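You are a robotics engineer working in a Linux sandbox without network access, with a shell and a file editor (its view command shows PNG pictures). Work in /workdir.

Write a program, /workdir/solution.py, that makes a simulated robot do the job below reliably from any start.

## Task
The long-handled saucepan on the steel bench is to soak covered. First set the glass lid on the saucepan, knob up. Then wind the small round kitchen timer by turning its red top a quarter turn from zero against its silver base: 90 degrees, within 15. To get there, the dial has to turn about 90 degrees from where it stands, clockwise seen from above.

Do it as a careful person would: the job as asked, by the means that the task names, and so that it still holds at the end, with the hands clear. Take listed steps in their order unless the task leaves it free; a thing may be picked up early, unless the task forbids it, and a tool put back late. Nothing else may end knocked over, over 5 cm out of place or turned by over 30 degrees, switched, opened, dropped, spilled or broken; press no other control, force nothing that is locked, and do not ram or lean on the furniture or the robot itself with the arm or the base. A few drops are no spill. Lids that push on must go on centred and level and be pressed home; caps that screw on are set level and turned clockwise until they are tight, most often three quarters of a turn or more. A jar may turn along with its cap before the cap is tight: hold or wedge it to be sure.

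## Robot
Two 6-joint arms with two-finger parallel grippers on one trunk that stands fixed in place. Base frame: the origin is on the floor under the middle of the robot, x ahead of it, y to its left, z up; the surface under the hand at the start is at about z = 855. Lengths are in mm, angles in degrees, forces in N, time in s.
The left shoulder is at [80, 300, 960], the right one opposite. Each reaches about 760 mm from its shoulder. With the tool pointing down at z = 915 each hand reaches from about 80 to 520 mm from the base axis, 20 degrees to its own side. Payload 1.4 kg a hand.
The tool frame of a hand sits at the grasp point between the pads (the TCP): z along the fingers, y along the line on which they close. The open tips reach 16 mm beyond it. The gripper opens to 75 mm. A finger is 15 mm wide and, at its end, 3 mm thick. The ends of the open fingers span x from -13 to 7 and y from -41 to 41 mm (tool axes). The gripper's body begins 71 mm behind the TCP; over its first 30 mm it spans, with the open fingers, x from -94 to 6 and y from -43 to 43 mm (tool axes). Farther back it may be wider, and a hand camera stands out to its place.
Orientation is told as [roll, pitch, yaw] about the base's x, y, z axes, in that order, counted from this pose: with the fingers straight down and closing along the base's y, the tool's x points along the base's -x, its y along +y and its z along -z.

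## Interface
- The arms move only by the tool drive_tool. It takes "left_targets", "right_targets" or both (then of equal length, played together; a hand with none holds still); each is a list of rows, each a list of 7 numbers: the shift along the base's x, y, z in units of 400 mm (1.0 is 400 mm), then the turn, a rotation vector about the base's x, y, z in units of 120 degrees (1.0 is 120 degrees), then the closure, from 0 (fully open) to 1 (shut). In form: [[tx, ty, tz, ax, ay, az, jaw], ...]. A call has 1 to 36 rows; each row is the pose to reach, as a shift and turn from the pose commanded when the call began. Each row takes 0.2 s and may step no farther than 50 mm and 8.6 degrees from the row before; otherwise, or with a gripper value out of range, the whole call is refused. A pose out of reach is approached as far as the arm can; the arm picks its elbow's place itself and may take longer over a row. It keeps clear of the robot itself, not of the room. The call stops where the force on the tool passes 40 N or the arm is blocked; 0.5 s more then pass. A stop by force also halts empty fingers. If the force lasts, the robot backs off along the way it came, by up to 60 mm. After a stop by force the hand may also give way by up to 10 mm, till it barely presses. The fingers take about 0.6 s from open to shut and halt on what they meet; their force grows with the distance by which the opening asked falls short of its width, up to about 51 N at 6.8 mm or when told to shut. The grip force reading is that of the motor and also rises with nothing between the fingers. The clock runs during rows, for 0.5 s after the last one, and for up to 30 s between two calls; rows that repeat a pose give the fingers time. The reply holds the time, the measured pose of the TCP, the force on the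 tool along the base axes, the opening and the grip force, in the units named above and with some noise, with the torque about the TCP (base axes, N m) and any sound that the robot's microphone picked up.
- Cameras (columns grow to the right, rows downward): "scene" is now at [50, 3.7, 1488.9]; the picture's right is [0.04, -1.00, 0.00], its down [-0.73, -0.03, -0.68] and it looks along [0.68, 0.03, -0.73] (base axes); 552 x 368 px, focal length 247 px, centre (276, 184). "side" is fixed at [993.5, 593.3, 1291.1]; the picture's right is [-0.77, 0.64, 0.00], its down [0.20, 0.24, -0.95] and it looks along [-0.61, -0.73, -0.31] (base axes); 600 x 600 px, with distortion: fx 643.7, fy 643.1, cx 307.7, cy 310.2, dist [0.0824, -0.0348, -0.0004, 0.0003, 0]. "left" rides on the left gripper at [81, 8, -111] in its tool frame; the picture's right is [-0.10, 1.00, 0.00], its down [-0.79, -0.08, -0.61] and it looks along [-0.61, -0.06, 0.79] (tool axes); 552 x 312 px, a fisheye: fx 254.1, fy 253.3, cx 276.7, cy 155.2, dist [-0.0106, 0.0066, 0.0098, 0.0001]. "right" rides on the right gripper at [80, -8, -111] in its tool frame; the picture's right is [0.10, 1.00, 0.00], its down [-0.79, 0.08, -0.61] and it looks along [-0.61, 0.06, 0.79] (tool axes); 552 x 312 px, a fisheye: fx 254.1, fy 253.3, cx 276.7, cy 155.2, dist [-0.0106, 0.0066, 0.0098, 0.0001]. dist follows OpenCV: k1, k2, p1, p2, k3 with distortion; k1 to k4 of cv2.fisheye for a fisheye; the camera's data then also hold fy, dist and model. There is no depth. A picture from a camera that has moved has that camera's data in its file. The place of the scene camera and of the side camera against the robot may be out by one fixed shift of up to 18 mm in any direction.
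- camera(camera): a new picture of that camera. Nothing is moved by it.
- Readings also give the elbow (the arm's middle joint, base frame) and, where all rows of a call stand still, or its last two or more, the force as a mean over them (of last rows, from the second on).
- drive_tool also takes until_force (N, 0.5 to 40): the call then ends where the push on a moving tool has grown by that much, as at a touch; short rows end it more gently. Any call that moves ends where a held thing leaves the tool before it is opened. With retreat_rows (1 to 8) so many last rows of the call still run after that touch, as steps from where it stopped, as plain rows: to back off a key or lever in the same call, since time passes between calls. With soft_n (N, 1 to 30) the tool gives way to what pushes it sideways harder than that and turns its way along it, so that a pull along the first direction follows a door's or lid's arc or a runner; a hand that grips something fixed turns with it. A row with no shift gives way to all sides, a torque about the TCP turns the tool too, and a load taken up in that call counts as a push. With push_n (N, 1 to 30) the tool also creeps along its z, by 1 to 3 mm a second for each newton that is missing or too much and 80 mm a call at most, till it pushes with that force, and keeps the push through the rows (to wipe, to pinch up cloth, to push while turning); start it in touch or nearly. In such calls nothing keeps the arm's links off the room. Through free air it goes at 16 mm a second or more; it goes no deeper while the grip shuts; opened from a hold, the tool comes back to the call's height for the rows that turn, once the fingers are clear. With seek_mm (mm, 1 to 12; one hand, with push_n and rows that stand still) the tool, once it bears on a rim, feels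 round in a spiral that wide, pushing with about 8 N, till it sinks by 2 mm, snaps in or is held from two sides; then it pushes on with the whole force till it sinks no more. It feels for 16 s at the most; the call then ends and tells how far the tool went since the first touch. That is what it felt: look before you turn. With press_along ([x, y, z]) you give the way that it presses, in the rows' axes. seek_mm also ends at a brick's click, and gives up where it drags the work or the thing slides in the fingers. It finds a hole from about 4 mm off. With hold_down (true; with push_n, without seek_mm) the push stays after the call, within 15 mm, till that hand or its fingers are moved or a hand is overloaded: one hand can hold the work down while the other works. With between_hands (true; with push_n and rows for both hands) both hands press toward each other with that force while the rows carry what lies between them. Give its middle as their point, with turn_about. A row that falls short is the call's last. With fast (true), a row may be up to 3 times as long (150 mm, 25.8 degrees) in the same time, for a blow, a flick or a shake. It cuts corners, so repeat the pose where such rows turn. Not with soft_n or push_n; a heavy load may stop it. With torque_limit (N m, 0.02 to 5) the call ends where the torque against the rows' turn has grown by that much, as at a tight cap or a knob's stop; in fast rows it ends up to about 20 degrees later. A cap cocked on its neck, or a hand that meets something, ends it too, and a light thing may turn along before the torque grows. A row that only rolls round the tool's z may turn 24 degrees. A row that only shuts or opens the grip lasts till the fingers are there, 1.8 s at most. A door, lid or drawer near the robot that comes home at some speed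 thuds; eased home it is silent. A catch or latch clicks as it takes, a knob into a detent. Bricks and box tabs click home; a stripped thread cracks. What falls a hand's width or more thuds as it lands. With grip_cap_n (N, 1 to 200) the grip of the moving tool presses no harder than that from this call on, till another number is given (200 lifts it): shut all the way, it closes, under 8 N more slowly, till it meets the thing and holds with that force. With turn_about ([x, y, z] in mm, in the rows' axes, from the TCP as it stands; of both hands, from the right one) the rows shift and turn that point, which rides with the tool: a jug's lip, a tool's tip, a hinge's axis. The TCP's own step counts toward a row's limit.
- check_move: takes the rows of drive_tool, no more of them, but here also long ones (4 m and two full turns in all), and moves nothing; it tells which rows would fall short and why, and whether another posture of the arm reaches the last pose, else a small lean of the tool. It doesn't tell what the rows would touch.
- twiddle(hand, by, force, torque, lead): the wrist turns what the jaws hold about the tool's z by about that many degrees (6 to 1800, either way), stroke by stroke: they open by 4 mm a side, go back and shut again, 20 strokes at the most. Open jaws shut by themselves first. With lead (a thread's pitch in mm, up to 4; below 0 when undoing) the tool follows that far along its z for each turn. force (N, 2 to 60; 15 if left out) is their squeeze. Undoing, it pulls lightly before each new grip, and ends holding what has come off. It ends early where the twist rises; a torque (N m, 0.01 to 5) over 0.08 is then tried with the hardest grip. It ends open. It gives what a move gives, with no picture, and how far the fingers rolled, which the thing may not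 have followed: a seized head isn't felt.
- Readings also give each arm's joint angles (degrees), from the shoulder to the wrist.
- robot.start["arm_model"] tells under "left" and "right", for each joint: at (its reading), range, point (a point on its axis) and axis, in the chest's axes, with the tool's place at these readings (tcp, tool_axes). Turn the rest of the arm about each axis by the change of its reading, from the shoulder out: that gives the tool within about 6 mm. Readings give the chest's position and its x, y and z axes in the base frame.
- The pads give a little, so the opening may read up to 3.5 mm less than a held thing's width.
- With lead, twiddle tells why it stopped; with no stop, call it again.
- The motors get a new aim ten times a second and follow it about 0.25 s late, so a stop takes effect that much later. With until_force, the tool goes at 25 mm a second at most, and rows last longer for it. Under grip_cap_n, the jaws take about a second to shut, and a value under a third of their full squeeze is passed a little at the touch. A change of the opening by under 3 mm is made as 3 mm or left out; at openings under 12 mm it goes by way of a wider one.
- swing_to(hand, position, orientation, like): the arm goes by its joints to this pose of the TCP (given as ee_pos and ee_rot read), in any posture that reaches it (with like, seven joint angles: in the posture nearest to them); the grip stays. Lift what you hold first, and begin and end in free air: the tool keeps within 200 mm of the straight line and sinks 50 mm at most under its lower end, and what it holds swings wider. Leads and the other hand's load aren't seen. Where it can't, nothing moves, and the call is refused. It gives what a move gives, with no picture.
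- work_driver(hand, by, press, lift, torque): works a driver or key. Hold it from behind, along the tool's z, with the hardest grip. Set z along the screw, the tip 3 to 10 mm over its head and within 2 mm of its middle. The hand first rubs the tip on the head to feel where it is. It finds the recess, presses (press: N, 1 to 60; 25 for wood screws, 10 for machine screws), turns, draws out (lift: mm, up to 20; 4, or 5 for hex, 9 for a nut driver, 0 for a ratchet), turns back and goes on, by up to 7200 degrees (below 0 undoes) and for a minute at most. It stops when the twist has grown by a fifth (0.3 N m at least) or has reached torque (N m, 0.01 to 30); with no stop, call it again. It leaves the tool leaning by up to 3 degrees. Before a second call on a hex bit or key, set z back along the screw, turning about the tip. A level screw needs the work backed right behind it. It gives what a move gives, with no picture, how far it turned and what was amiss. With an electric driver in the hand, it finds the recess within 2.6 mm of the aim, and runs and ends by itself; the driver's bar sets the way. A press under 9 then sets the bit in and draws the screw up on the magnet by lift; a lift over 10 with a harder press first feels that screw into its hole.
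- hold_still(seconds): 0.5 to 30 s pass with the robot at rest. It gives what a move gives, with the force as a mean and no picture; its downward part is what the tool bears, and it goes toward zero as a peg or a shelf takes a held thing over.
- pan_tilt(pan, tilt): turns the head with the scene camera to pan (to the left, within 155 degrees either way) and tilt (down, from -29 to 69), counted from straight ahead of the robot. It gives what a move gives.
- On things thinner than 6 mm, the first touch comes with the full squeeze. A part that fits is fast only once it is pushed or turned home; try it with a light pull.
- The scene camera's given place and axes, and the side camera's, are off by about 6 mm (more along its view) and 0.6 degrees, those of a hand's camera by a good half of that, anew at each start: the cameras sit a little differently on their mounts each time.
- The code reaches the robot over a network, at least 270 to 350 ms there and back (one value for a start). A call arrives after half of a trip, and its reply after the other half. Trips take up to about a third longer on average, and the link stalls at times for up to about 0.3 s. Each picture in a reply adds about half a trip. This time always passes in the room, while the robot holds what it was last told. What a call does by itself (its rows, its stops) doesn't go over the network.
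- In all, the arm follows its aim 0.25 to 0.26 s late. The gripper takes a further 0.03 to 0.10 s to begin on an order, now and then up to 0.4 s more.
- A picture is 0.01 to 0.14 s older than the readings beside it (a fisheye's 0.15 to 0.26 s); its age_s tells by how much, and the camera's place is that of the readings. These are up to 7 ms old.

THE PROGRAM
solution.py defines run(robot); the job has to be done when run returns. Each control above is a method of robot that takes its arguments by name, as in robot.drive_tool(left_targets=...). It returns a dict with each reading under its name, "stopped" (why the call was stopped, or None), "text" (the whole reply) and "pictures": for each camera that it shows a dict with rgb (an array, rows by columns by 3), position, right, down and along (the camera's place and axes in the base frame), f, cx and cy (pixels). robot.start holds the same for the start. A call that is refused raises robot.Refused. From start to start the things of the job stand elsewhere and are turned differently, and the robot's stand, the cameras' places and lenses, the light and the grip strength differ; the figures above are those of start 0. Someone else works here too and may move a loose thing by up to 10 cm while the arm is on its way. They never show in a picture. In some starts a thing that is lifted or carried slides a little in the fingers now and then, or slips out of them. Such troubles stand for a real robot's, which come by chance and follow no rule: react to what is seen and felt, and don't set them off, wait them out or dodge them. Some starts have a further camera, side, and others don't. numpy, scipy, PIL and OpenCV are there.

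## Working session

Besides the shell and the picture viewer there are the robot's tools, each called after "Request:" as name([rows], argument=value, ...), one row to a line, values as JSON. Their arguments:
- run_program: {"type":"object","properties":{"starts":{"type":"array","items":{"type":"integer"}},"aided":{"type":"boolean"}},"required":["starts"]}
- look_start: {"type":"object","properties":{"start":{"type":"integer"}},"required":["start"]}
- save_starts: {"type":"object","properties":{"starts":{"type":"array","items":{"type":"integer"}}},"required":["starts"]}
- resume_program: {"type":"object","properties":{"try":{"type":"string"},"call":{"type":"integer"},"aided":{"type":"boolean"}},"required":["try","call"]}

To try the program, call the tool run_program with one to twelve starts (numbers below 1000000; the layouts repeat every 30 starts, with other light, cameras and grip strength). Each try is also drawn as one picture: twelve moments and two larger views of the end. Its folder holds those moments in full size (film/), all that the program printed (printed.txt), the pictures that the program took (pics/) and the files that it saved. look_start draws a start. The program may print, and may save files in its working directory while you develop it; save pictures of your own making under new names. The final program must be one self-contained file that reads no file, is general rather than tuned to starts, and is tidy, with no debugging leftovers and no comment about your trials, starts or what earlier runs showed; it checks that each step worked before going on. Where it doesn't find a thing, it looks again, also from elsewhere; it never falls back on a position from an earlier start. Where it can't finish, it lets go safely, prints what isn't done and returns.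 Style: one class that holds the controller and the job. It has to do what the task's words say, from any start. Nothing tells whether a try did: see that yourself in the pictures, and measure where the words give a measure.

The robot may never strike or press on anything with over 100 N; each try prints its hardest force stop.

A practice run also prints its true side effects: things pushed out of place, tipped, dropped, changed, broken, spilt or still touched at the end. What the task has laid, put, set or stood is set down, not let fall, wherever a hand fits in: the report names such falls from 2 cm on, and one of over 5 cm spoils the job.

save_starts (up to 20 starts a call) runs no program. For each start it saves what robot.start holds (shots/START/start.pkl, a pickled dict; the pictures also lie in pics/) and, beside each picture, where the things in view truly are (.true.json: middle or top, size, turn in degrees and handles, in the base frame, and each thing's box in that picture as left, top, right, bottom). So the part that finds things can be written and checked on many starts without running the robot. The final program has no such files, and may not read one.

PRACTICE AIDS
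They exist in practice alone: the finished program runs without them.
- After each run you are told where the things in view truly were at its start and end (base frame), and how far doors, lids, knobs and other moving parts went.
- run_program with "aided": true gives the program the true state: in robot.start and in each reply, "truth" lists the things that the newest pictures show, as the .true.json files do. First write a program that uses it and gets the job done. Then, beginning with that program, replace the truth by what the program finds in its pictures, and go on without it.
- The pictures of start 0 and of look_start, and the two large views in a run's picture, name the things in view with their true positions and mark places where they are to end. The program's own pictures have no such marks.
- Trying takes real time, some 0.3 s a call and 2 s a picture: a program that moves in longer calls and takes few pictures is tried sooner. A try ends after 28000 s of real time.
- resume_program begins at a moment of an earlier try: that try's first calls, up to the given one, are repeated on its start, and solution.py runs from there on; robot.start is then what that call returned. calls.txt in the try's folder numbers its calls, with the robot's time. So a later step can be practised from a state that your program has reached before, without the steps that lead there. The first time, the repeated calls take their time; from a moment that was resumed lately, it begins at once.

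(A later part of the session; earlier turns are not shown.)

View /workdir/v/a.png

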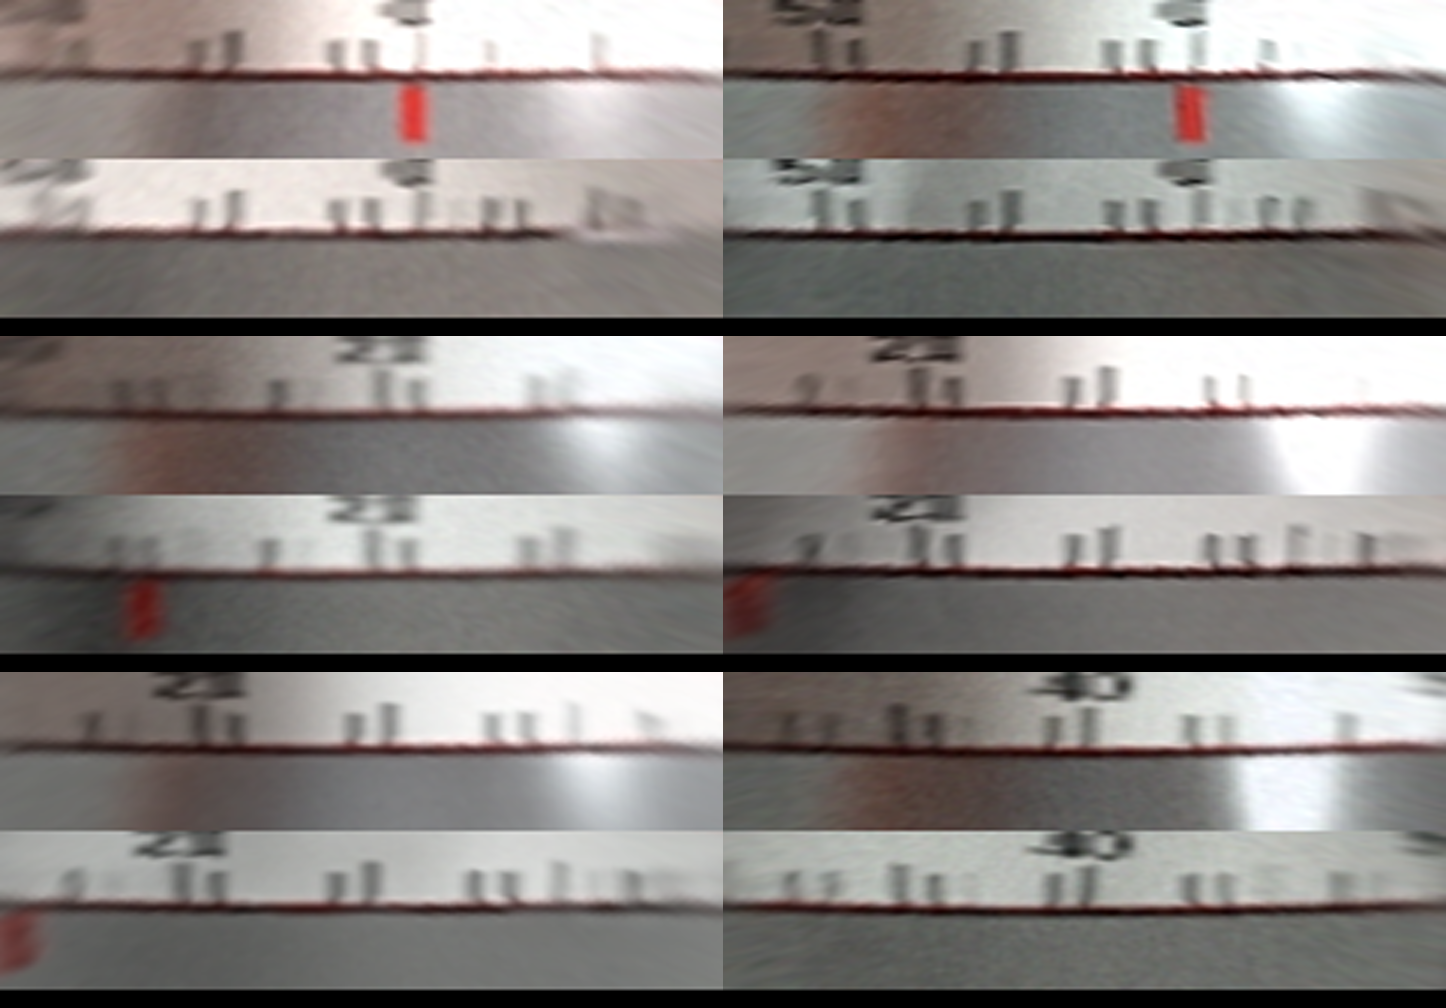

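View /workdir/v/b.png

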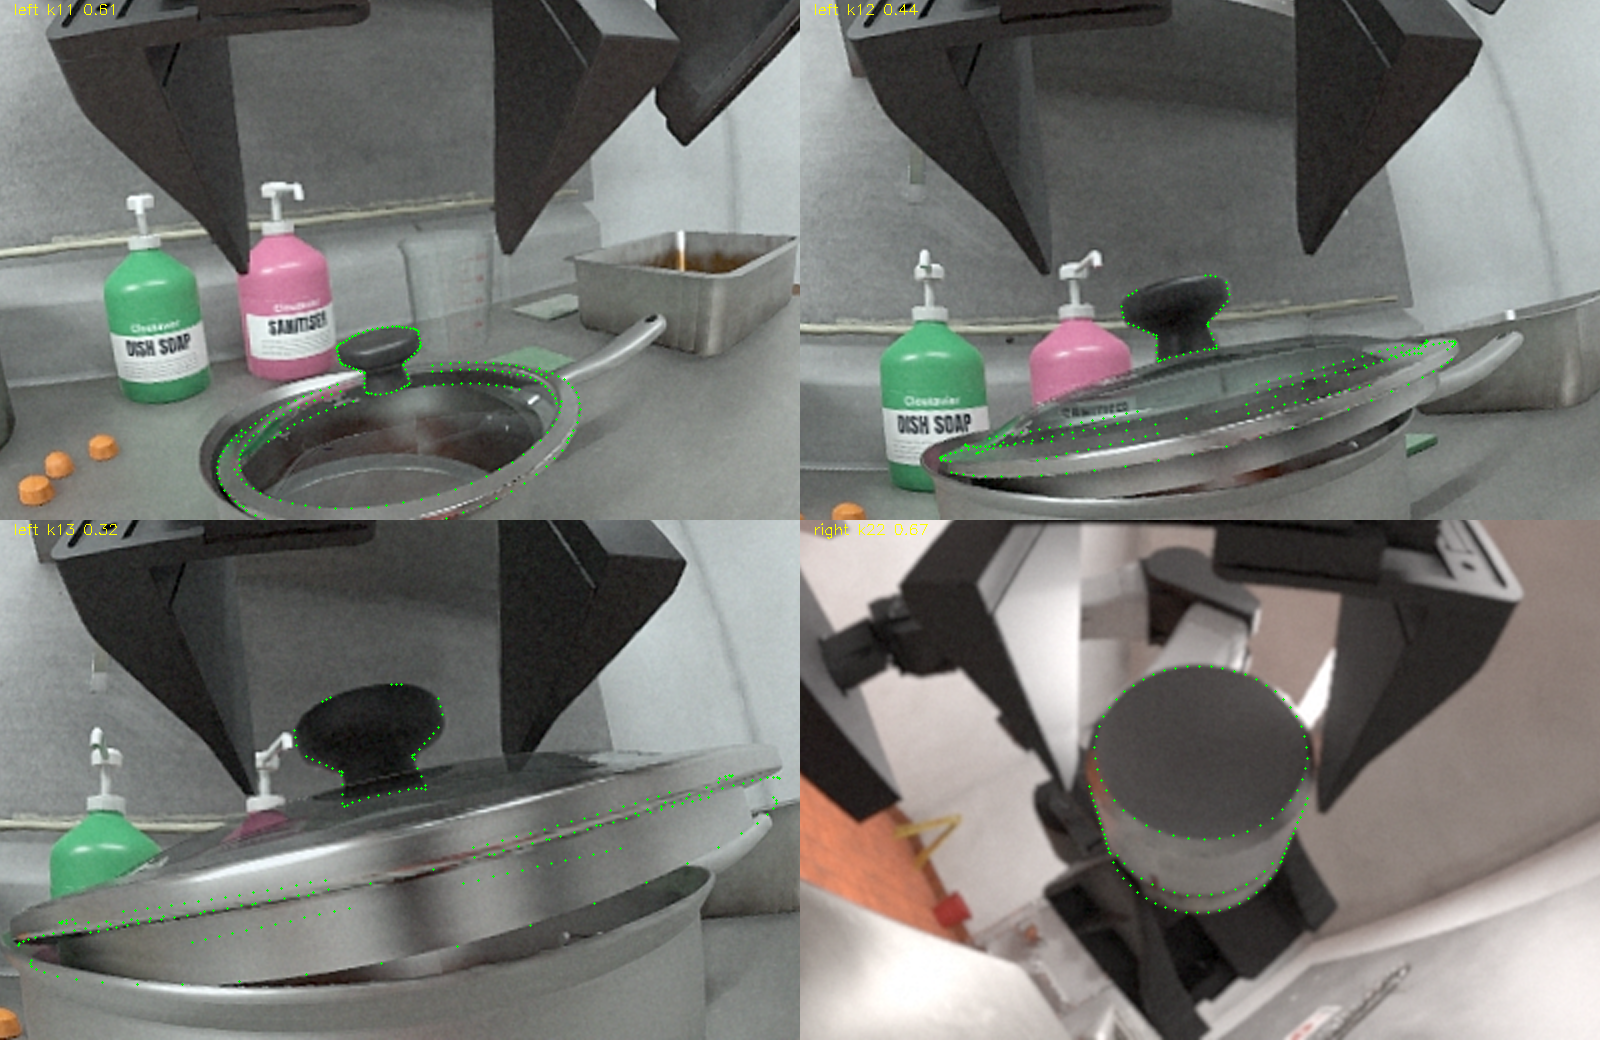

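```bash
cd /workdir; wc main.py dev.py; cat main.py
```

```text
  697  4136 32565 main.py
   41   276  2366 dev.py
  738  4412 34931 total
"""Cover the saucepan with its glass lid, then wind the kitchen timer a quarter turn.

Lengths are in mm and angles in degrees. The things are all round, so a pose is a pair (centre, axis),
and each is found by fitting its outline to the edges of a picture.
"""
import cv2
import numpy as np
from scipy.spatial.transform import Rotation

UP = np.array([0., 0., 1.])
OTHER = {'left': 'right', 'right': 'left'}
SIDE = {'left': 1, 'right': -1}

BENCH = 855
PAN_RIM = 93      # rim over the bench
LID_RING = 11     # ring of the lid over the bench that it lies on
SEAT = 5          # ring of the seated lid over the rim
KNOB = 41         # grip on the knob over the ring
DIAL = 56         # grip on the dial over the timer's underside
WINDING = 93      # a quarter turn and what the timer runs down while it is put back

# An outline is a list of (part, polarity, weight). A part is an arc (radius, height, first and last bearing
# from the camera's side) or a profile [(radius, height), ...]. Polarity tells which side is the brighter one.
KNOB_PROFILE = [(11, 19.3), (9.5, 29), (19.7, 36.5), (19.7, 43), (14, 45.5), (0, 46.5)]
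RING = [((81, 1.3, 0, 70), 0.3, 1), ((80.7, 1.7, 90, 160), 0, 0.5), ((78.7, -2.3, 70, 160), 0.7, 0.8),
        ((89.3, -1.8, 45, 110), 0.1, 1), ((87.7, -5.3, 0, 55), -0.4, 0.7), ((78, -11.5, 110, 165), -0.6, 0.6),
        ((11, 19.3, 0, 80), 0.6, 2)]
OUTLINES = {
    'saucepan': [((87.7, 0, 0, 35), 0.3, 1), ((87.7, -0.5, 35, 135), 0.5, 1), ((88.4, 0, 135, 180), -0.5, 1),
                 ((82.5, -6.4, 80, 180), 0.6, 1), ((81.3, -63, 120, 180), -0.7, 1),
                 ([(84.7, -72), (84.7, -15)], -0.4, 0.7)],
    'lid': RING + [(KNOB_PROFILE, 0.6, 2.5)],
    'held lid': RING + [(KNOB_PROFILE[:2], 0.6, 2.5)],
    'timer': [([(31, -8), (29.5, -1.5), (27.5, 2.7), (22.3, 5.5), (0, 7)], 0.8, 1), ((30, -8, 0, 75), 0.8, 1.3),
              ((30.7, -21, 0, 70), -0.6, 1), ((29.3, -53.5, 0, 60), 0, 0.4), ([(30.5, -52), (31, -22)], 0, 0.4)],
    'timer base': [((28, 0, 0, 180), 0.3, 1), ([(31, -50), (31, -4)], -0.4, 1), ((31, -49, 0, 70), -0.7, 1),
                   ((30, -35, 0, 55), -0.3, 0.5)],
}
LEAST_SCORE = {'saucepan': 0.42, 'lid': 0.36, 'held lid': 0.3, 'timer': 0.5, 'timer base': 0.45}
FINGER = np.array([(-37, 37.5, -30), (-9.5, 37.5, 12), (6.5, 37.5, 16), (6.5, 40.4, 16), (6.5, 45, -10), (6.5, 51, -25)])


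def unit(v):
    return v / (np.linalg.norm(v, axis=-1, keepdims=True) + 1e-12)


def length(v):
    return np.linalg.norm(v)


def level(v):
    return np.array([v[0], v[1], 0.])


def angle(a, b):
    return np.degrees(np.arccos(np.clip(a @ b, -1, 1)))


def turn(axis, degrees):
    return Rotation.from_rotvec(np.radians(degrees) * np.asarray(axis, float)).as_matrix()


def rotvec(matrix):
    return Rotation.from_matrix(matrix).as_rotvec(degrees=True)


def between(a, b):
    return turn(unit(np.cross(a, b)), angle(a, b))


def tool(heading, lean, roll=0):
    """Axes of a tool that leans from straight down toward a heading."""
    yaw = np.degrees(np.arctan2(heading[1], heading[0]))
    return turn(UP, yaw) @ turn([0, 1, 0], -lean) @ np.diag([-1., 1., -1.]) @ turn(UP, roll)


def project(view, points):
    q = (points - view['position']) @ np.array([view['right'], view['down'], view['along']]).T
    radius = np.hypot(q[..., 0], q[..., 1]) + 1e-9
    if view.get('model') == 'fisheye':
        bearing = np.arctan2(radius, q[..., 2])
        scale = bearing * np.polyval([*view['dist'][::-1], 1], bearing ** 2) / radius
    else:
        scale = 1 / np.maximum(q[..., 2], 1)
    return q[..., :2] * scale[..., None] * [view['f'], view.get('fy', view['f'])] + [view['cx'], view['cy']]


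def brightness(view):
    return np.sqrt(view['rgb'].mean(axis=2, dtype=np.float32) + 4)


def paleness(view):
    """A grey picture in which red is dark."""
    root = np.sqrt(view['rgb'].astype(np.float32) + 4)
    return root[..., 1] - 0.6 * root[..., 0]


def edges(image):
    """Thin edges at twice the size, with their direction once signed and once unsigned."""
    image = cv2.GaussianBlur(cv2.resize(image, None, fx=2, fy=2, interpolation=cv2.INTER_CUBIC), (0, 0), 1.5)
    gy, gx = np.gradient(image)
    size = np.hypot(gx, gy) + 1e-9
    c, s = gx / size, gy / size
    v, u = np.indices(size.shape, dtype=np.float32)
    ahead, behind = (cv2.remap(size, u + k * c, v + k * s, cv2.INTER_LINEAR) for k in (1, -1))
    weight = (size >= ahead) * (size > behind) * size ** 2 / (size ** 2 + (2 * np.median(size)) ** 2)
    return weight[..., None] * np.dstack([c, s, c * c - s * s, 2 * c * s])


def support(view, field, points, sides, polarity):
    """How well the edges of a picture bear out each point of an outline."""
    pixels = project(view, points)
    c, s = np.moveaxis(unit(project(view, points + sides) - pixels), -1, 0)
    found = cv2.remap(field, (2 * pixels + 0.5).astype(np.float32), None, cv2.INTER_LINEAR)
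    unsigned = found[..., 2] * (c * c - s * s) + found[..., 3] * 2 * c * s
    signed = found[..., 0] * c + found[..., 1] * s
    return unsigned * (1 - abs(polarity)) + signed * polarity


def trace(outline, eye):
    """Points, sides, polarities and weights of an outline about the z axis, seen from (x, 0, z)."""
    pieces = []
    for part, polarity, weight in outline:
        if np.ndim(part) == 1:
            r, z, first, last = part
            spans = [((r, z, np.radians(first)), (r, z, np.radians(last)))]
        else:
            spans, corner = [], np.pi
            for (r, z), (r1, z1) in zip(part, part[1:]):
                grazing = (r - (r - r1) * (eye[2] - z) / (z1 - z)) / eye[0]
                bearing = np.arccos(np.clip(grazing, -1, 1))
                if bearing > corner:
                    spans.append(((r, z, corner), (r, z, bearing)))
                if abs(grazing) < 1:
                    spans.append(((r, z, bearing), (r1, z1, bearing)))
                corner = bearing
        for a, b in spans:
            size = length([b[0] - a[0], b[1] - a[1], a[0] * (b[2] - a[2])])
            r, z, bearing = np.linspace(a, b, 2 + int(size / (2 + a[0] / 18))).T
            line = np.c_[r * np.cos(bearing), r * np.sin(bearing), z]
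            points = (line[1:] + line[:-1]) / 2
            sides = unit(np.cross(np.diff(line, axis=0), eye - points))
            pieces.append(np.c_[points, sides, np.tile([polarity, weight * size / len(points)], (len(points), 1))])
    half = np.vstack(pieces)
    both = np.vstack([half, half * [1, -1, 1, 1, -1, 1, 1, 1]])
    return both[:, :3], both[:, 3:6], both[:, 6], both[:, 7] / both[:, 7].sum()


def frame(view, centre, axis):
    """Axes of a round thing, as rows, with x toward the camera's side."""
    y = unit(np.cross(axis, view['position'] - centre))
    return np.stack(np.broadcast_arrays(np.cross(y, axis), y, axis), axis=-2)


def search(rate, field, spread, blurs, count):
    """The best rated offset and its score, by breeding trials on ever sharper edges."""
    rng = np.random.default_rng(0)
    trials = rng.normal(size=(count, len(spread)))
    for blur in blurs:
        soft = cv2.GaussianBlur(field, (0, 0), 2 * blur) * (5 * blur)
        for _ in range(3):
            batches = np.array_split(trials, 1 + len(trials) // 2000)
            scores = np.hstack([rate(soft, batch * spread) for batch in batches]) - 0.004 * (trials ** 2).sum(axis=1)
            best = trials[np.argsort(-scores)[:40]]
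            a, b, c = best[rng.integers(len(best), size=(3, 500))]
            step = rng.choice([0, 0.6], size=(len(a), 1), p=[0.3, 0.7])
            jitter = 0.4 * blur * rng.normal(size=a.shape) / np.maximum(spread, 4)
            trials = np.vstack([best, a + step * (b - c) + jitter])
    return best[0] * spread, scores.max()


def fit(view, thing, guess, spread, tilt):
    """The pose of a thing near a guess that may be off by about spread and tilt, and the score of the fit."""
    centre, axis = guess
    axes = frame(view, centre, axis)
    points, sides, polarity, weight = trace(OUTLINES[thing], axes @ (view['position'] - centre))

    def tip(offsets):
        return Rotation.from_rotvec(offsets[..., 3:] @ axes[:2], degrees=True).apply(axis)

    def rate(soft, offsets):
        centres = centre + offsets[:, :3]
        frames = frame(view, centres, tip(offsets))
        return support(view, soft, points @ frames + centres[:, None], sides @ frames, polarity) @ weight

    field = edges(paleness(view) if thing == 'timer' else brightness(view))
    blurs = (4, 2.5, 1.5, 1, 0.8) if view.get('model') == 'fisheye' else (2.5, 1.5, 1, 0.8)
    count = 3000 if np.max(spread) < 20 else 12000
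    offset, score = search(rate, field, np.r_[np.ones(3) * spread, tilt, tilt], blurs, count)
    return (centre + offset[:3], tip(offset)), score


def mount_error(view, tcp, axes):
    """How far a hand camera sits from its stated place (tool axes), told by its view of the open fingers."""
    line = np.array([np.interp(np.linspace(0, 5, 41), range(6), column) for column in FINGER.T]).T
    points, sides = [], []
    for mirror in (1, -1):
        edge = tcp + line * [1, mirror, 1] @ axes.T
        points.append((edge[1:] + edge[:-1]) / 2)
        sides.append(mirror * unit(np.cross(view['position'] - edge[1:], np.diff(edge, axis=0))))
    points, sides = np.vstack(points), np.vstack(sides)

    def rate(soft, shifts):
        return support(view, soft, points + shifts[:, None] @ axes.T, sides, 0.5).mean(axis=1)

    return search(rate, edges(brightness(view)), np.full(3, 4.), (3, 2, 2, 1.5, 1, 1, 0.8, 0.8), 800)


def handle_direction(view, pan):
    """The level direction from the pan's centre in which a bright, narrow strip runs."""
    image = cv2.GaussianBlur(brightness(view), (0, 0), 0.7)
    yaw = np.radians(np.arange(0, 360, 2))
    ways = np.c_[np.cos(yaw), np.sin(yaw), 0 * yaw][:, None]
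    spokes = pan + ways * np.arange(120, 240, 8)[:, None] - 6 * UP

    def beside(*offsets):
        pixels = [project(view, spokes + offset * np.cross(UP, ways)).astype(np.float32) for offset in offsets]
        return np.max([cv2.remap(image, p, None, cv2.INTER_LINEAR) for p in pixels], axis=0)

    return ways[np.argmax(np.median(beside(-4, 0, 4) - beside(-20, 20), axis=1)), 0]


class Job:
    """Controller and job. A step that finds something amiss raises RuntimeError and is begun anew."""

    def __init__(self, robot):
        self.robot = robot
        self.state = dict(robot.start)
        self.jaw = {hand: 0. for hand in OTHER}
        self.mount = {hand: np.zeros(3) for hand in OTHER}
        self.load = {hand: None for hand in OTHER}
        self.pan = self.handle = None
        self.lid_origin = None
        self.timer_home = self.timer_axes = self.timer_axis = None
        self.wound = 0.

    def note(self, *a): pass  #dev

    # Readings and reach

    def call(self, control, **arguments):
        try:
            reply = getattr(self.robot, control)(**arguments)
        except self.robot.Refused as refusal:
            raise RuntimeError('%s was refused: %s' % (control, refusal))
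        self.state.update(reply)
        return reply

    def position(self, hand):
        return np.array(self.state[hand + '_ee_pos'], float)

    def axes(self, hand):
        reading = Rotation.from_euler('xyz', self.state[hand + '_ee_rot'], degrees=True)
        return reading.as_matrix() @ np.diag([-1., 1., -1.])

    def held(self, hand):
        """The part that is still between the fingers of a hand, if any."""
        return self.load[hand] if self.state[hand + '_width'] > 25 else None

    def radial(self, hand, point):
        return level(point - [60, 300 * SIDE[hand], 0])

    def heading(self, hand, point):
        return unit(self.radial(hand, point))

    def distance(self, hand, point):
        return length(self.radial(hand, point))

    def reach(self, lean, z):
        """How far out the tool gets at this lean and height."""
        s, c = np.sin(np.radians(lean)), np.cos(np.radians(lean))
        return 20 + np.sqrt(max(510 ** 2 - (z + 240 * c + 43 * s - 960) ** 2, 0)) + 240 * s - 43 * c

    def lean_for(self, hand, point, least, most, spare=10):
        need = self.distance(hand, point) + spare
        return next((lean for lean in np.arange(least, most) if self.reach(lean, point[2]) >= need), most)

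    # Moving

    def move(self, hand, shift=(0, 0, 0), spin=(0, 0, 0), pace=30, **options):
        """Shift and turn a hand; returns whether the arm could reach that far."""
        shift, spin = np.array(shift, float), np.array(spin, float)
        count = int(np.clip(np.ceil(max(length(shift) / pace, length(spin) / 7)), 1, 35))
        shares = np.minimum(np.arange(1, count + 2) / count, 1)
        rows = [[*(shift * share / 400), *(spin * share / 120), self.jaw[hand]] for share in shares]
        reply = self.call('drive_tool', **{hand + '_targets': rows}, **options)
        part = self.load[hand]
        if part and (not self.held(hand) or 'left the tool' in str(reply['stopped'])):
            self.load[hand] = None
            raise RuntimeError('the %s slipped out of the %s hand' % (part, hand))
        if reply['stopped']:
            raise RuntimeError(reply['stopped'])
        return 'out of reach' not in reply['text']

    def go(self, hand, position, axes=None, within=np.inf, pace=30):
        """Move by what the readings lack, again if need be, since the soft arm rests off its command."""
        for _ in range(4):
            spin = np.zeros(3) if axes is None else rotvec(axes @ self.axes(hand).T)
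            reached = self.move(hand, position - self.position(hand), spin, pace)
            if length(position - self.position(hand)) < within:
                break
        return reached

    def grip(self, hand, part, width, force):
        self.jaw[hand] = 1.
        self.move(hand, grip_cap_n=force)
        if abs(self.state[hand + '_width'] - width) > 4.5:
            raise RuntimeError('the %s is not between the fingers' % part)
        self.load[hand] = part

    def release(self, hand):
        self.jaw[hand], self.load[hand] = 0., None
        self.move(hand)

    def park(self, hand):
        here, spot = self.position(hand), np.array([350., 380. * SIDE[hand], BENCH + 190])
        if here[2] < BENCH + 130:
            self.go(hand, level(here - 50 * self.axes(hand)[:, 2]) + (BENCH + 150) * UP)
        if length(here - spot) > 30:
            self.go(hand, spot, tool(self.heading(hand, spot), 25))

    def lift(self, hand, rise):
        """Raise a load that the arm sags under, keeping its place and lean."""
        start, axes = self.position(hand), self.axes(hand)
        self.move(hand, 35 * UP + 6 * self.heading(hand, start), -3 * axes[:, 1], pace=15)
        for _ in range(8):
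            if self.position(hand)[2] - start[2] > rise:
                return
            drift = level(start - self.position(hand))
            self.move(hand, 12 * UP + drift / 2, rotvec(axes @ self.axes(hand).T) / 2)
< truncated lines 335-396 >
...n(view, 'lid', LID_RING)
            if score > 0.42:
                return centre, UP
            lid, score = fit(view, 'lid', (pan + SEAT * UP, UP), [15, 15, 4], 5)
            if score > 0.42:
                return lid
        raise RuntimeError('the saucepan and its lid were not both found')

    def find_timer(self):
        for view in self.views():
            centre, score = self.scan(view, 'timer', DIAL)
            if score > 0.6:
                return centre
        raise RuntimeError('the timer was not found')

    # The lid

    def face_pan(self, eye):
        out = self.heading(eye, self.pan)
        spot = self.pan - 160 * out + 130 * UP
        if length(spot - self.position(eye)) > 40:
            self.go(eye, spot, tool(out, self.lean_for(eye, spot, 40, 60)), within=10)

    def watch_pan(self, eye):
        """The rim as the free hand's camera sees it; it is known to be level, which rights that view."""
        for _ in range(3):
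            self.face_pan(eye)
            view = self.look(eye)
            rim = self.locate(view, 'saucepan', (self.pan, UP), [35, 35, 15], 4)
            expected, self.pan = self.pan, view['position'] + between(rim[1], UP) @ (rim[0] - view['position'])
            self.pan[2] = BENCH + PAN_RIM
            if length(self.pan - expected) < 40:
                return rim
        raise RuntimeError('the saucepan does not stay in one place')

    def over_rim(self, view, rim, thing, guess, spread):
        """The pose of the lid against the rim's centre, in level axes."""
        upright = between(rim[1], UP)
        centre, axis = self.locate(view, thing, (rim[0] + guess[0] @ upright, guess[1] @ upright), spread, 4)
        return upright @ (centre - rim[0]), upright @ axis

    def pick_lid(self, hand, lid):
        """Take the lid by its knob; returns the tool's axes in which it would hang level."""
        normal = lid[1]
        knob = lid[0] + KNOB * normal
        out = self.heading(hand, knob)
        lean = 61
        if lid[0][2] > BENCH + PAN_RIM / 2:
            lean = self.lean_for(hand, self.pan + (SEAT + KNOB + 40) * UP, 54, 76) + 4
            lean = max(lean - np.degrees(np.arcsin(normal @ out)), self.lean_for(hand, knob, 45, 76))
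        spot = knob - 95 * out + 55 * UP
        self.go(hand, spot, tool(out, self.lean_for(hand, spot, 42, 70)))
        for spread, tilt, most, back, above, within in ((25, 4, 50, 45, 18, 6), (8, 3, 20, 0, 0, 4), (4, 2, 12, 0, 0, 3)):
            lid = self.locate(self.look(hand), 'lid', lid, spread, tilt)
            expected, knob = knob, lid[0] + KNOB * lid[1]
            if length(knob - expected) > most:
                raise RuntimeError('the lid has moved')
            out = self.heading(hand, knob)
            self.go(hand, knob - back * out + above * UP, tool(out, lean), within, pace=20)
        self.grip(hand, 'knob', 40, 200)
        self.lid_origin = self.position(hand), self.axes(hand)
        return between(normal, UP) @ self.axes(hand)

    def free_lid(self, hand):
        """Draw the lid out from under the pan's handle before it rises."""
        spot, axes = self.lid_origin
        aside = np.cross(UP, self.handle)
        aside *= -np.sign(aside @ self.heading(hand, spot))
        offset = spot - self.pan
        pull = max(135 - offset @ aside, 0) * (offset @ self.handle > 0) * aside
        self.lift(hand, 10)
        self.move(hand, pull + 5 * UP)
        self.lid_origin = spot + pull, axes
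        self.go(hand, level(self.position(hand)) + (self.pan[2] + 100) * UP)

    def hover_lid(self, hand, flat, rim):
        """Steer the lid over the rim by the other hand's camera, with its far edge low if the arm reaches."""
        out = self.heading(hand, self.pan)
        flat = between(unit(level(flat[:, 2])), out) @ flat
        flat_lean = angle(flat[:, 2], -UP)
        over = self.pan + (SEAT + KNOB + 30) * UP
        lean = self.lean_for(hand, over, flat_lean - 4, flat_lean + 8, spare=0)
        pitch = lean - flat_lean
        short = max(5, self.distance(hand, self.pan) - self.reach(lean, over[2]))
        pitched = turn(np.cross(UP, out), -pitch)
        self.note('lay', hand, 'flat', flat_lean, 'pitch', pitch, 'short', short)  #dev
        self.go(hand, over + 15 * UP - (short + 10) * out, pitched @ flat)
        hang, spread, reached = -KNOB * pitched[:, 2] - self.pan, 16, True
        for look in range(5):
            view, here = self.look(OTHER[hand]), self.position(hand)
            rim = self.locate(view, 'saucepan', rim, [12, 12, 3], 1)
            offset, normal = self.over_rim(view, rim, 'held lid', (here + hang, pitched[:, 2]), spread)
            hang, spread = offset - here, 10
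            if not reached:
                short = max(short, 2 - offset @ out)
            miss, fix = level(-short * out - offset), between(normal, pitched[:, 2])
            spot = here + miss + KNOB * (fix @ normal - normal) + (SEAT - offset[2]) * UP
            axes = fix @ self.axes(hand)
            self.note('hover', offset, normal, miss, rotvec(fix), reached)  #dev
            if look and length(miss) < 3 and length(rotvec(fix)) < 2.5:
                break
            reached = self.go(hand, spot + (36 - 3 * look) * UP, axes)
        return spot, axes, pitch, rim

    def lay_lid(self, hand, flat, rim):
        """Lower the lid till the rim bears it, tucking a low far edge in; returns where it then lies."""
        eye, out = OTHER[hand], self.heading(hand, self.pan)
        spot, axes, pitch, rim = self.hover_lid(hand, flat, rim)
        lag = 0
        for _ in range(26):
            before = self.position(hand)
            if before[2] > spot[2] + 14 + 1.5 * max(pitch, 0):
                self.move(hand, 0.7 * level(spot - before) - 6 * UP, rotvec(axes @ self.axes(hand).T) / 2, pace=4)
                continue
            self.move(hand, 2.5 * out * (lag > 3 and pitch < 0) - 6 * UP, pace=4)
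            lag += 6 + min(self.position(hand)[2] - before[2], 3)
            self.note('down', lag, self.position(hand) - spot)  #dev
            if lag > (38 if pitch < 3 else 22):
                break
        else:
            raise RuntimeError('the lid does not come to rest on the rim')
        self.release(hand)
        self.move(hand, 45 * UP - 90 * out)
        return self.over_rim(self.look(eye), rim, 'lid', (6 * UP, UP), [12, 12, 4])

    def cover_pan(self):
        lid = self.find_pan_and_lid()
        for _ in range(4):
            hand = min(('right', 'left'), key=lambda arm: self.distance(arm, lid[0]))
            self.face_pan(OTHER[hand])
            flat = self.pick_lid(hand, lid)
            if lid[0][2] > BENCH + PAN_RIM / 2:
                self.lift(hand, 35)
                rim = self.watch_pan(OTHER[hand])
            else:
                rim = self.watch_pan(OTHER[hand])
                self.free_lid(hand)
            offset, axis = self.lay_lid(hand, flat, rim)
            self.note('LAID', offset, angle(axis, UP))  #dev
            if angle(axis, UP) < 1.7 and offset[2] < 5.7:
                return
            lid = self.pan + offset, axis
        raise RuntimeError('the lid does not sit level')

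    def return_lid(self, hand):
        spot, axes = self.lid_origin
        self.go(hand, level(spot) + max(self.position(hand)[2], spot[2] + 18) * UP, axes)
        self.set_down(hand, spot, axes, give=20)

    def confirm_lid(self):
        if self.find_pan_and_lid()[0][2] < BENCH + PAN_RIM / 2:
            self.cover_pan()

    # The timer

    def take_dial(self, timer, axes):
        """Close in on the dial, and grip it with the fingertips just short of the base."""
        for spread, tilt, most, above, within in ((25, 4, 50, 32, 4), (8, 3, 20, 9, 3), (5, 2, 12, 0, 2)):
            expected, timer = timer[0], self.locate(self.look('left'), 'timer', timer, spread, tilt)
            centre, top = timer
            if length(centre - expected) > most:
                raise RuntimeError('the timer has moved')
            out = np.cross(axes[:, 1], top)
            tips = centre + (above - 18.5) * top - (1 + above / 3) * out
            self.go('left', tips - axes @ [6.5, 0, 16], axes, within, pace=15)
        self.grip('left', 'dial', 61, 40)
        self.timer_axis = self.axes('left').T @ top
        return timer

    def see_held_timer(self):
        guess = self.position('left'), self.axes('left') @ self.timer_axis
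        centre, top = self.locate(self.look('left'), 'timer', guess, 6, 5)
        self.timer_axis = self.axes('left').T @ top
        self.note('in hand', self.axes('left').T @ (centre - self.position('left')), self.timer_axis)  #dev
        return centre, top

    def pick_timer(self, dial):
        """The hand comes in turned to the left, so that it can later set the base down facing as it did."""
        radial = self.heading('left', dial)
        out = turn(UP, 45) @ radial
        self.timer_axes = tool(out, self.lean_for('left', dial + 15 * UP, 25, 50, spare=40))
        self.go('left', dial + 85 * UP - 40 * out - 30 * radial, self.timer_axes)
        timer = self.take_dial((dial, UP), self.timer_axes)
        self.timer_home = self.timer_home or timer
        self.move('left', 40 * UP, pace=15)

    def carry_timer(self, goal, axes):
        """Take the upright timer round the pan, low over the bench."""
        a, b = level(self.position('left') - self.pan), level(goal - self.pan)
        middle = level(self.pan) + unit(unit(a) + unit(b)) * (length(a) + length(b)) / 2 + goal[2] * UP
        spin = rotvec(axes @ self.axes('left').T)
        self.go('left', middle, turn(unit(spin), length(spin) / 2) @ self.axes('left'), pace=20)
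        self.go('left', goal, axes, pace=20)

    def station(self):
        """Where the hands meet in front of the pan, the place under it where the timer is upright, and its axes."""
        spot = np.array([max(self.pan[0] - 195, 385), 80, BENCH + 145 + np.clip(560 - self.pan[0], 0, 70)])
        low = level(spot) + (BENCH + DIAL + 40) * UP if length(level(spot - self.pan)) > 160 else spot + 20 * UP
        return spot, low, between(unit(level(self.timer_axes[:, 2])), [1, 0, 0]) @ self.timer_axes

    def take_base(self):
        """Turn the timer on its side in mid-air and grip its base from below with the right hand."""
        spot, low, upright = self.station()
        self.carry_timer(low, upright)
        self.go('left', spot + 15 * UP, turn(UP, -8) @ turn([1, 0, 0], -90) @ upright)
        self.go('left', spot)
        centre, top = self.see_held_timer()
        base = centre - DIAL * top, -top
        self.go('right', base[0] - 110 * top, between(unit(level(top)), top) @ tool(top, 90, -46))
        for spread, tilt, gap, within in ((15, 5, 45, 4), (6, 3, 22, 2.5), (4, 2, -9, 2.5)):
            base = self.locate(self.look('right'), 'timer base', base, spread, tilt)
            facing = between(self.axes('right')[:, 2], -base[1]) @ self.axes('right')
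            self.go('right', base[0] + gap * base[1], facing, within, pace=15)
        self.note('in', self.axes('right').T @ (fit(self.look('right'), 'timer base', base, 4, 2)[0][0] - self.position('right')))  #dev
        self.grip('right', 'base', 61, 40)

    def twist(self):
        """Turn the base against the dial, counting the roll between the two hands."""
        first = self.axes('left').T @ self.axes('right')
        already, axes = self.wound, self.timer_axes
        for _ in range(4):
            if not self.held('left'):
                raise RuntimeError('the dial slipped out of the left hand')
            if abs(self.wound - WINDING) < 2.5:
                break
            self.move('right', spin=(WINDING - self.wound) * self.axes('right')[:, 2])
            roll = rotvec(first.T @ self.axes('left').T @ self.axes('right'))[2]
            self.wound, self.timer_axes = already + roll, turn(UP, -roll) @ axes
            self.note('wound', self.wound)  #dev

    def leave_base(self):
        if not self.held('left'):
            self.release('left')
            top = self.axes('left') @ self.timer_axis
            self.take_dial((self.position('left'), top), self.axes('left'))
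        self.release('right')
        self.move('right', -110 * self.axes('right')[:, 2])

    def return_timer(self):
        """Stand the timer where it was first taken from, however it now sits in the fingers."""
        home, upright = self.timer_home
        if angle(self.axes('left') @ self.timer_axis, UP) > 30:
            self.go('left', *self.station()[1:])
        self.carry_timer(home + 40 * UP, self.timer_axes)
        centre, top = self.see_held_timer()
        spot = home + self.position('left') - centre
        self.set_down('left', spot, between(top, upright) @ self.axes('left'), give=3.5)

    def wind_timer(self):
        self.pick_timer(self.find_timer())
        if abs(self.wound - WINDING) > 8:
            self.take_base()
            self.twist()
            self.leave_base()
        self.return_timer()
        self.locate(self.look('left'), 'timer', self.timer_home, 12, 3)
        if abs(self.wound - WINDING) > 8:
            raise RuntimeError('the dial has turned by %.0f degrees' % self.wound)

    # The job

    def clear(self, hand):
        """Put down whatever a hand holds and bring it out of the way."""
        if self.held(hand) == 'knob':
            self.return_lid(hand)
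        elif self.held(hand) == 'base':
            self.leave_base()
        elif self.held(hand) == 'dial':
            self.return_timer()
        elif self.jaw[hand]:
            self.release(hand)
        if self.axes(hand)[2, 2] > -0.2 and self.held(OTHER[hand]):
            self.move(hand, -60 * self.axes(hand)[:, 2])
        self.park(hand)

    def succeeds(self, tries, step, *arguments):
        for _ in range(tries):
            try:
                step(*arguments)
                return True
            except RuntimeError as trouble:
                print('Setback:', trouble)
                self.note('SETBACK', trouble)  #dev
            finally:
                if step != self.clear:
                    for hand in ('right', 'left'):
                        self.succeeds(3, self.clear, hand)
        return False

    def run(self):
        for hand in OTHER:
            self.calibrate(hand)
        for hand in OTHER:
            self.succeeds(3, self.clear, hand)
        if not self.succeeds(12, self.cover_pan):
            print('Not done: the lid is not seated on the saucepan, and the timer is not wound.')
        elif not self.succeeds(12, self.wind_timer):
            print('Not done: the lid is on, but the timer is not wound and back in its place.')
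        elif not self.succeeds(2, self.confirm_lid):
            print('Not done: the timer is wound, but the lid can no longer be seen on the saucepan.')
        else:
            print('Done: the lid is on and the timer is wound.')


def run(robot):
    Job(robot).run()
```

```bash
cd /workdir; cat dev.py; cat lg.sh; cat x1.py; ls runs | tail -5
```

```text
import pickle, time, traceback
np.set_printoptions(precision=1, suppress=True, linewidth=200)
_fit = fit
class Dev(Job):
    def __init__(s, robot):
        s.truth = {}; s.shots = []; s.f = open('debug.txt', 'w'); s.n = 0
        s.take(robot.start); super().__init__(robot)
        global fit
        def fit(view, thing, guess, spread, tilt):
            t = time.process_time(); pose, score = _fit(view, thing, guess, spread, tilt)
            view['fits'].append(dict(thing=thing, guess=guess, spread=spread, tilt=tilt, pose=pose, score=score))
            s.note('fit', view['cam'], view['k'], thing, 'score %.2f' % score, pose[0], 'off', pose[0] - guess[0], 'tip', angle(pose[1], guess[1]), 'cpu', time.process_time() - t)
            return pose, score
    def take(s, o):
        for t in o.get('truth') or []: s.truth[t['name']] = t
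    def note(s, *a):
        print('   #', *[np.round(x, 1) if isinstance(x, float) else (x.round(2) if isinstance(x, np.ndarray) else x) for x in a], file=s.f, flush=True)
    def call(s, name, **k):
        s.n += 1
        o = super().call(name, **k); s.take(o)
        if name == 'drive_tool':
            h = 'left' if 'left_targets' in k else 'right'; r = np.array(k[h + '_targets'][-1]); T = s.truth; tr = ''
            try:
                l, t, p = T['saucepan lid'], T['kitchen timer'], T['saucepan']; a = np.radians(p['yaw'])
                tr = '| lid %s %s pan %s tim %s %s %s' % (l['centre'], l['tilt'], np.array(p['centre'][:2]) - 83 * np.array([np.cos(a), np.sin(a)]), t['centre'], t['tilt'], T['dial']['now'])
            except KeyError: pass
            print(s.n, s.state['t'], h, r[:3] * 400, r[3:6] * 120, r[6], '->', s.position(h), s.state[h + '_ee_rot'], s.state[h + '_width'], 'F', s.state[h + '_wrist_force'], tr, o['stopped'] or '', file=s.f, flush=True)
        for key in o:
            if 'sound' in key or 'heard' in key: s.note('SOUND', key, o[key])
        return o
    def look(s, cam):
        v = super().look(cam); v.update(cam=cam, k=len(s.shots), n=s.n, fits=[], truth=dict(s.truth), state={k: x for k, x in s.state.items() if k not in ('pictures', 'truth', 'arm_model')})
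        s.shots.append(v); return v

def run(robot):
    j = Dev(robot)
    try: j.run()
    except Exception: print(traceback.format_exc()[-900:])
    finally: pickle.dump(j.shots, open('shots.pkl', 'wb'))
#!/bin/bash
# lg.sh run [from-regex] [n] : compact log
sed 's/ F \[[^]]*\]//; s/ cpu.*//; s/  */ /g' runs/$1/debug.txt | awk -v p="${2:-.}" '$0~p{f=1} f' | head -${3:-60} | cut -c1-${4:-200}

def run(robot):
    j = Dev(robot); j.pan = np.array([680, 100, 948.])
    try:
        for h in OTHER: j.calibrate(h)
        dial = j.find_timer(); home = None
        for depth, back, force in ((3, 0, 40), (3, 3, 40), (0, 0, 40), (3, 2, 200), (0, 0, 20), (0, 0, 40), (5, 2, 40), (3, 2, 40)):
            try:
                out = j.heading('left', dial); axes = tool(out, 25)
                j.go('left', dial + 70 * UP - 55 * out, axes); t = dial, UP
                for spread, tilt, b, above, within in ((25, 4, 12, 32, 4), (8, 3, back, 9, 3), (5, 2, back, -depth, 1.5)):
                    t = j.locate(j.look('left'), 'timer', t, spread, tilt); j.go('left', t[0] - b * out + above * UP, axes, within, pace=15)
                dial = t[0]
                def inhand(tag):
                    p, sc = fit(j.look('left'), 'timer', (j.position('left'), UP), 6, 6); R = j.axes('left')
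                    print('  ', tag, R.T @ (p[0] - j.position('left')), 'tip %.0f' % angle(p[1], UP), j.state['left_width'], j.state['left_finger_force'], end=';')
                print('depth', depth, 'back', back, 'force', force); inhand('open')
                j.grip('left', 'dial', 61, force); inhand('shut')
                j.origin['left'] = j.position('left'), j.axes('left'), 3.5
                j.move('left', 70 * UP); inhand('up')
                j.call('hold_still', seconds=4); inhand('4s')
                j.put_back('left'); print()
            except RuntimeError as e:
                print('   LOST', str(e)[:50]); j.release('left'); j.move('left', 30 * UP)
    except Exception: print(traceback.format_exc()[-900:])
    finally: pickle.dump(j.shots, open('shots.pkl', 'wb'))
017_start14
017_start15
017_start20
017_start3
017_start6
```

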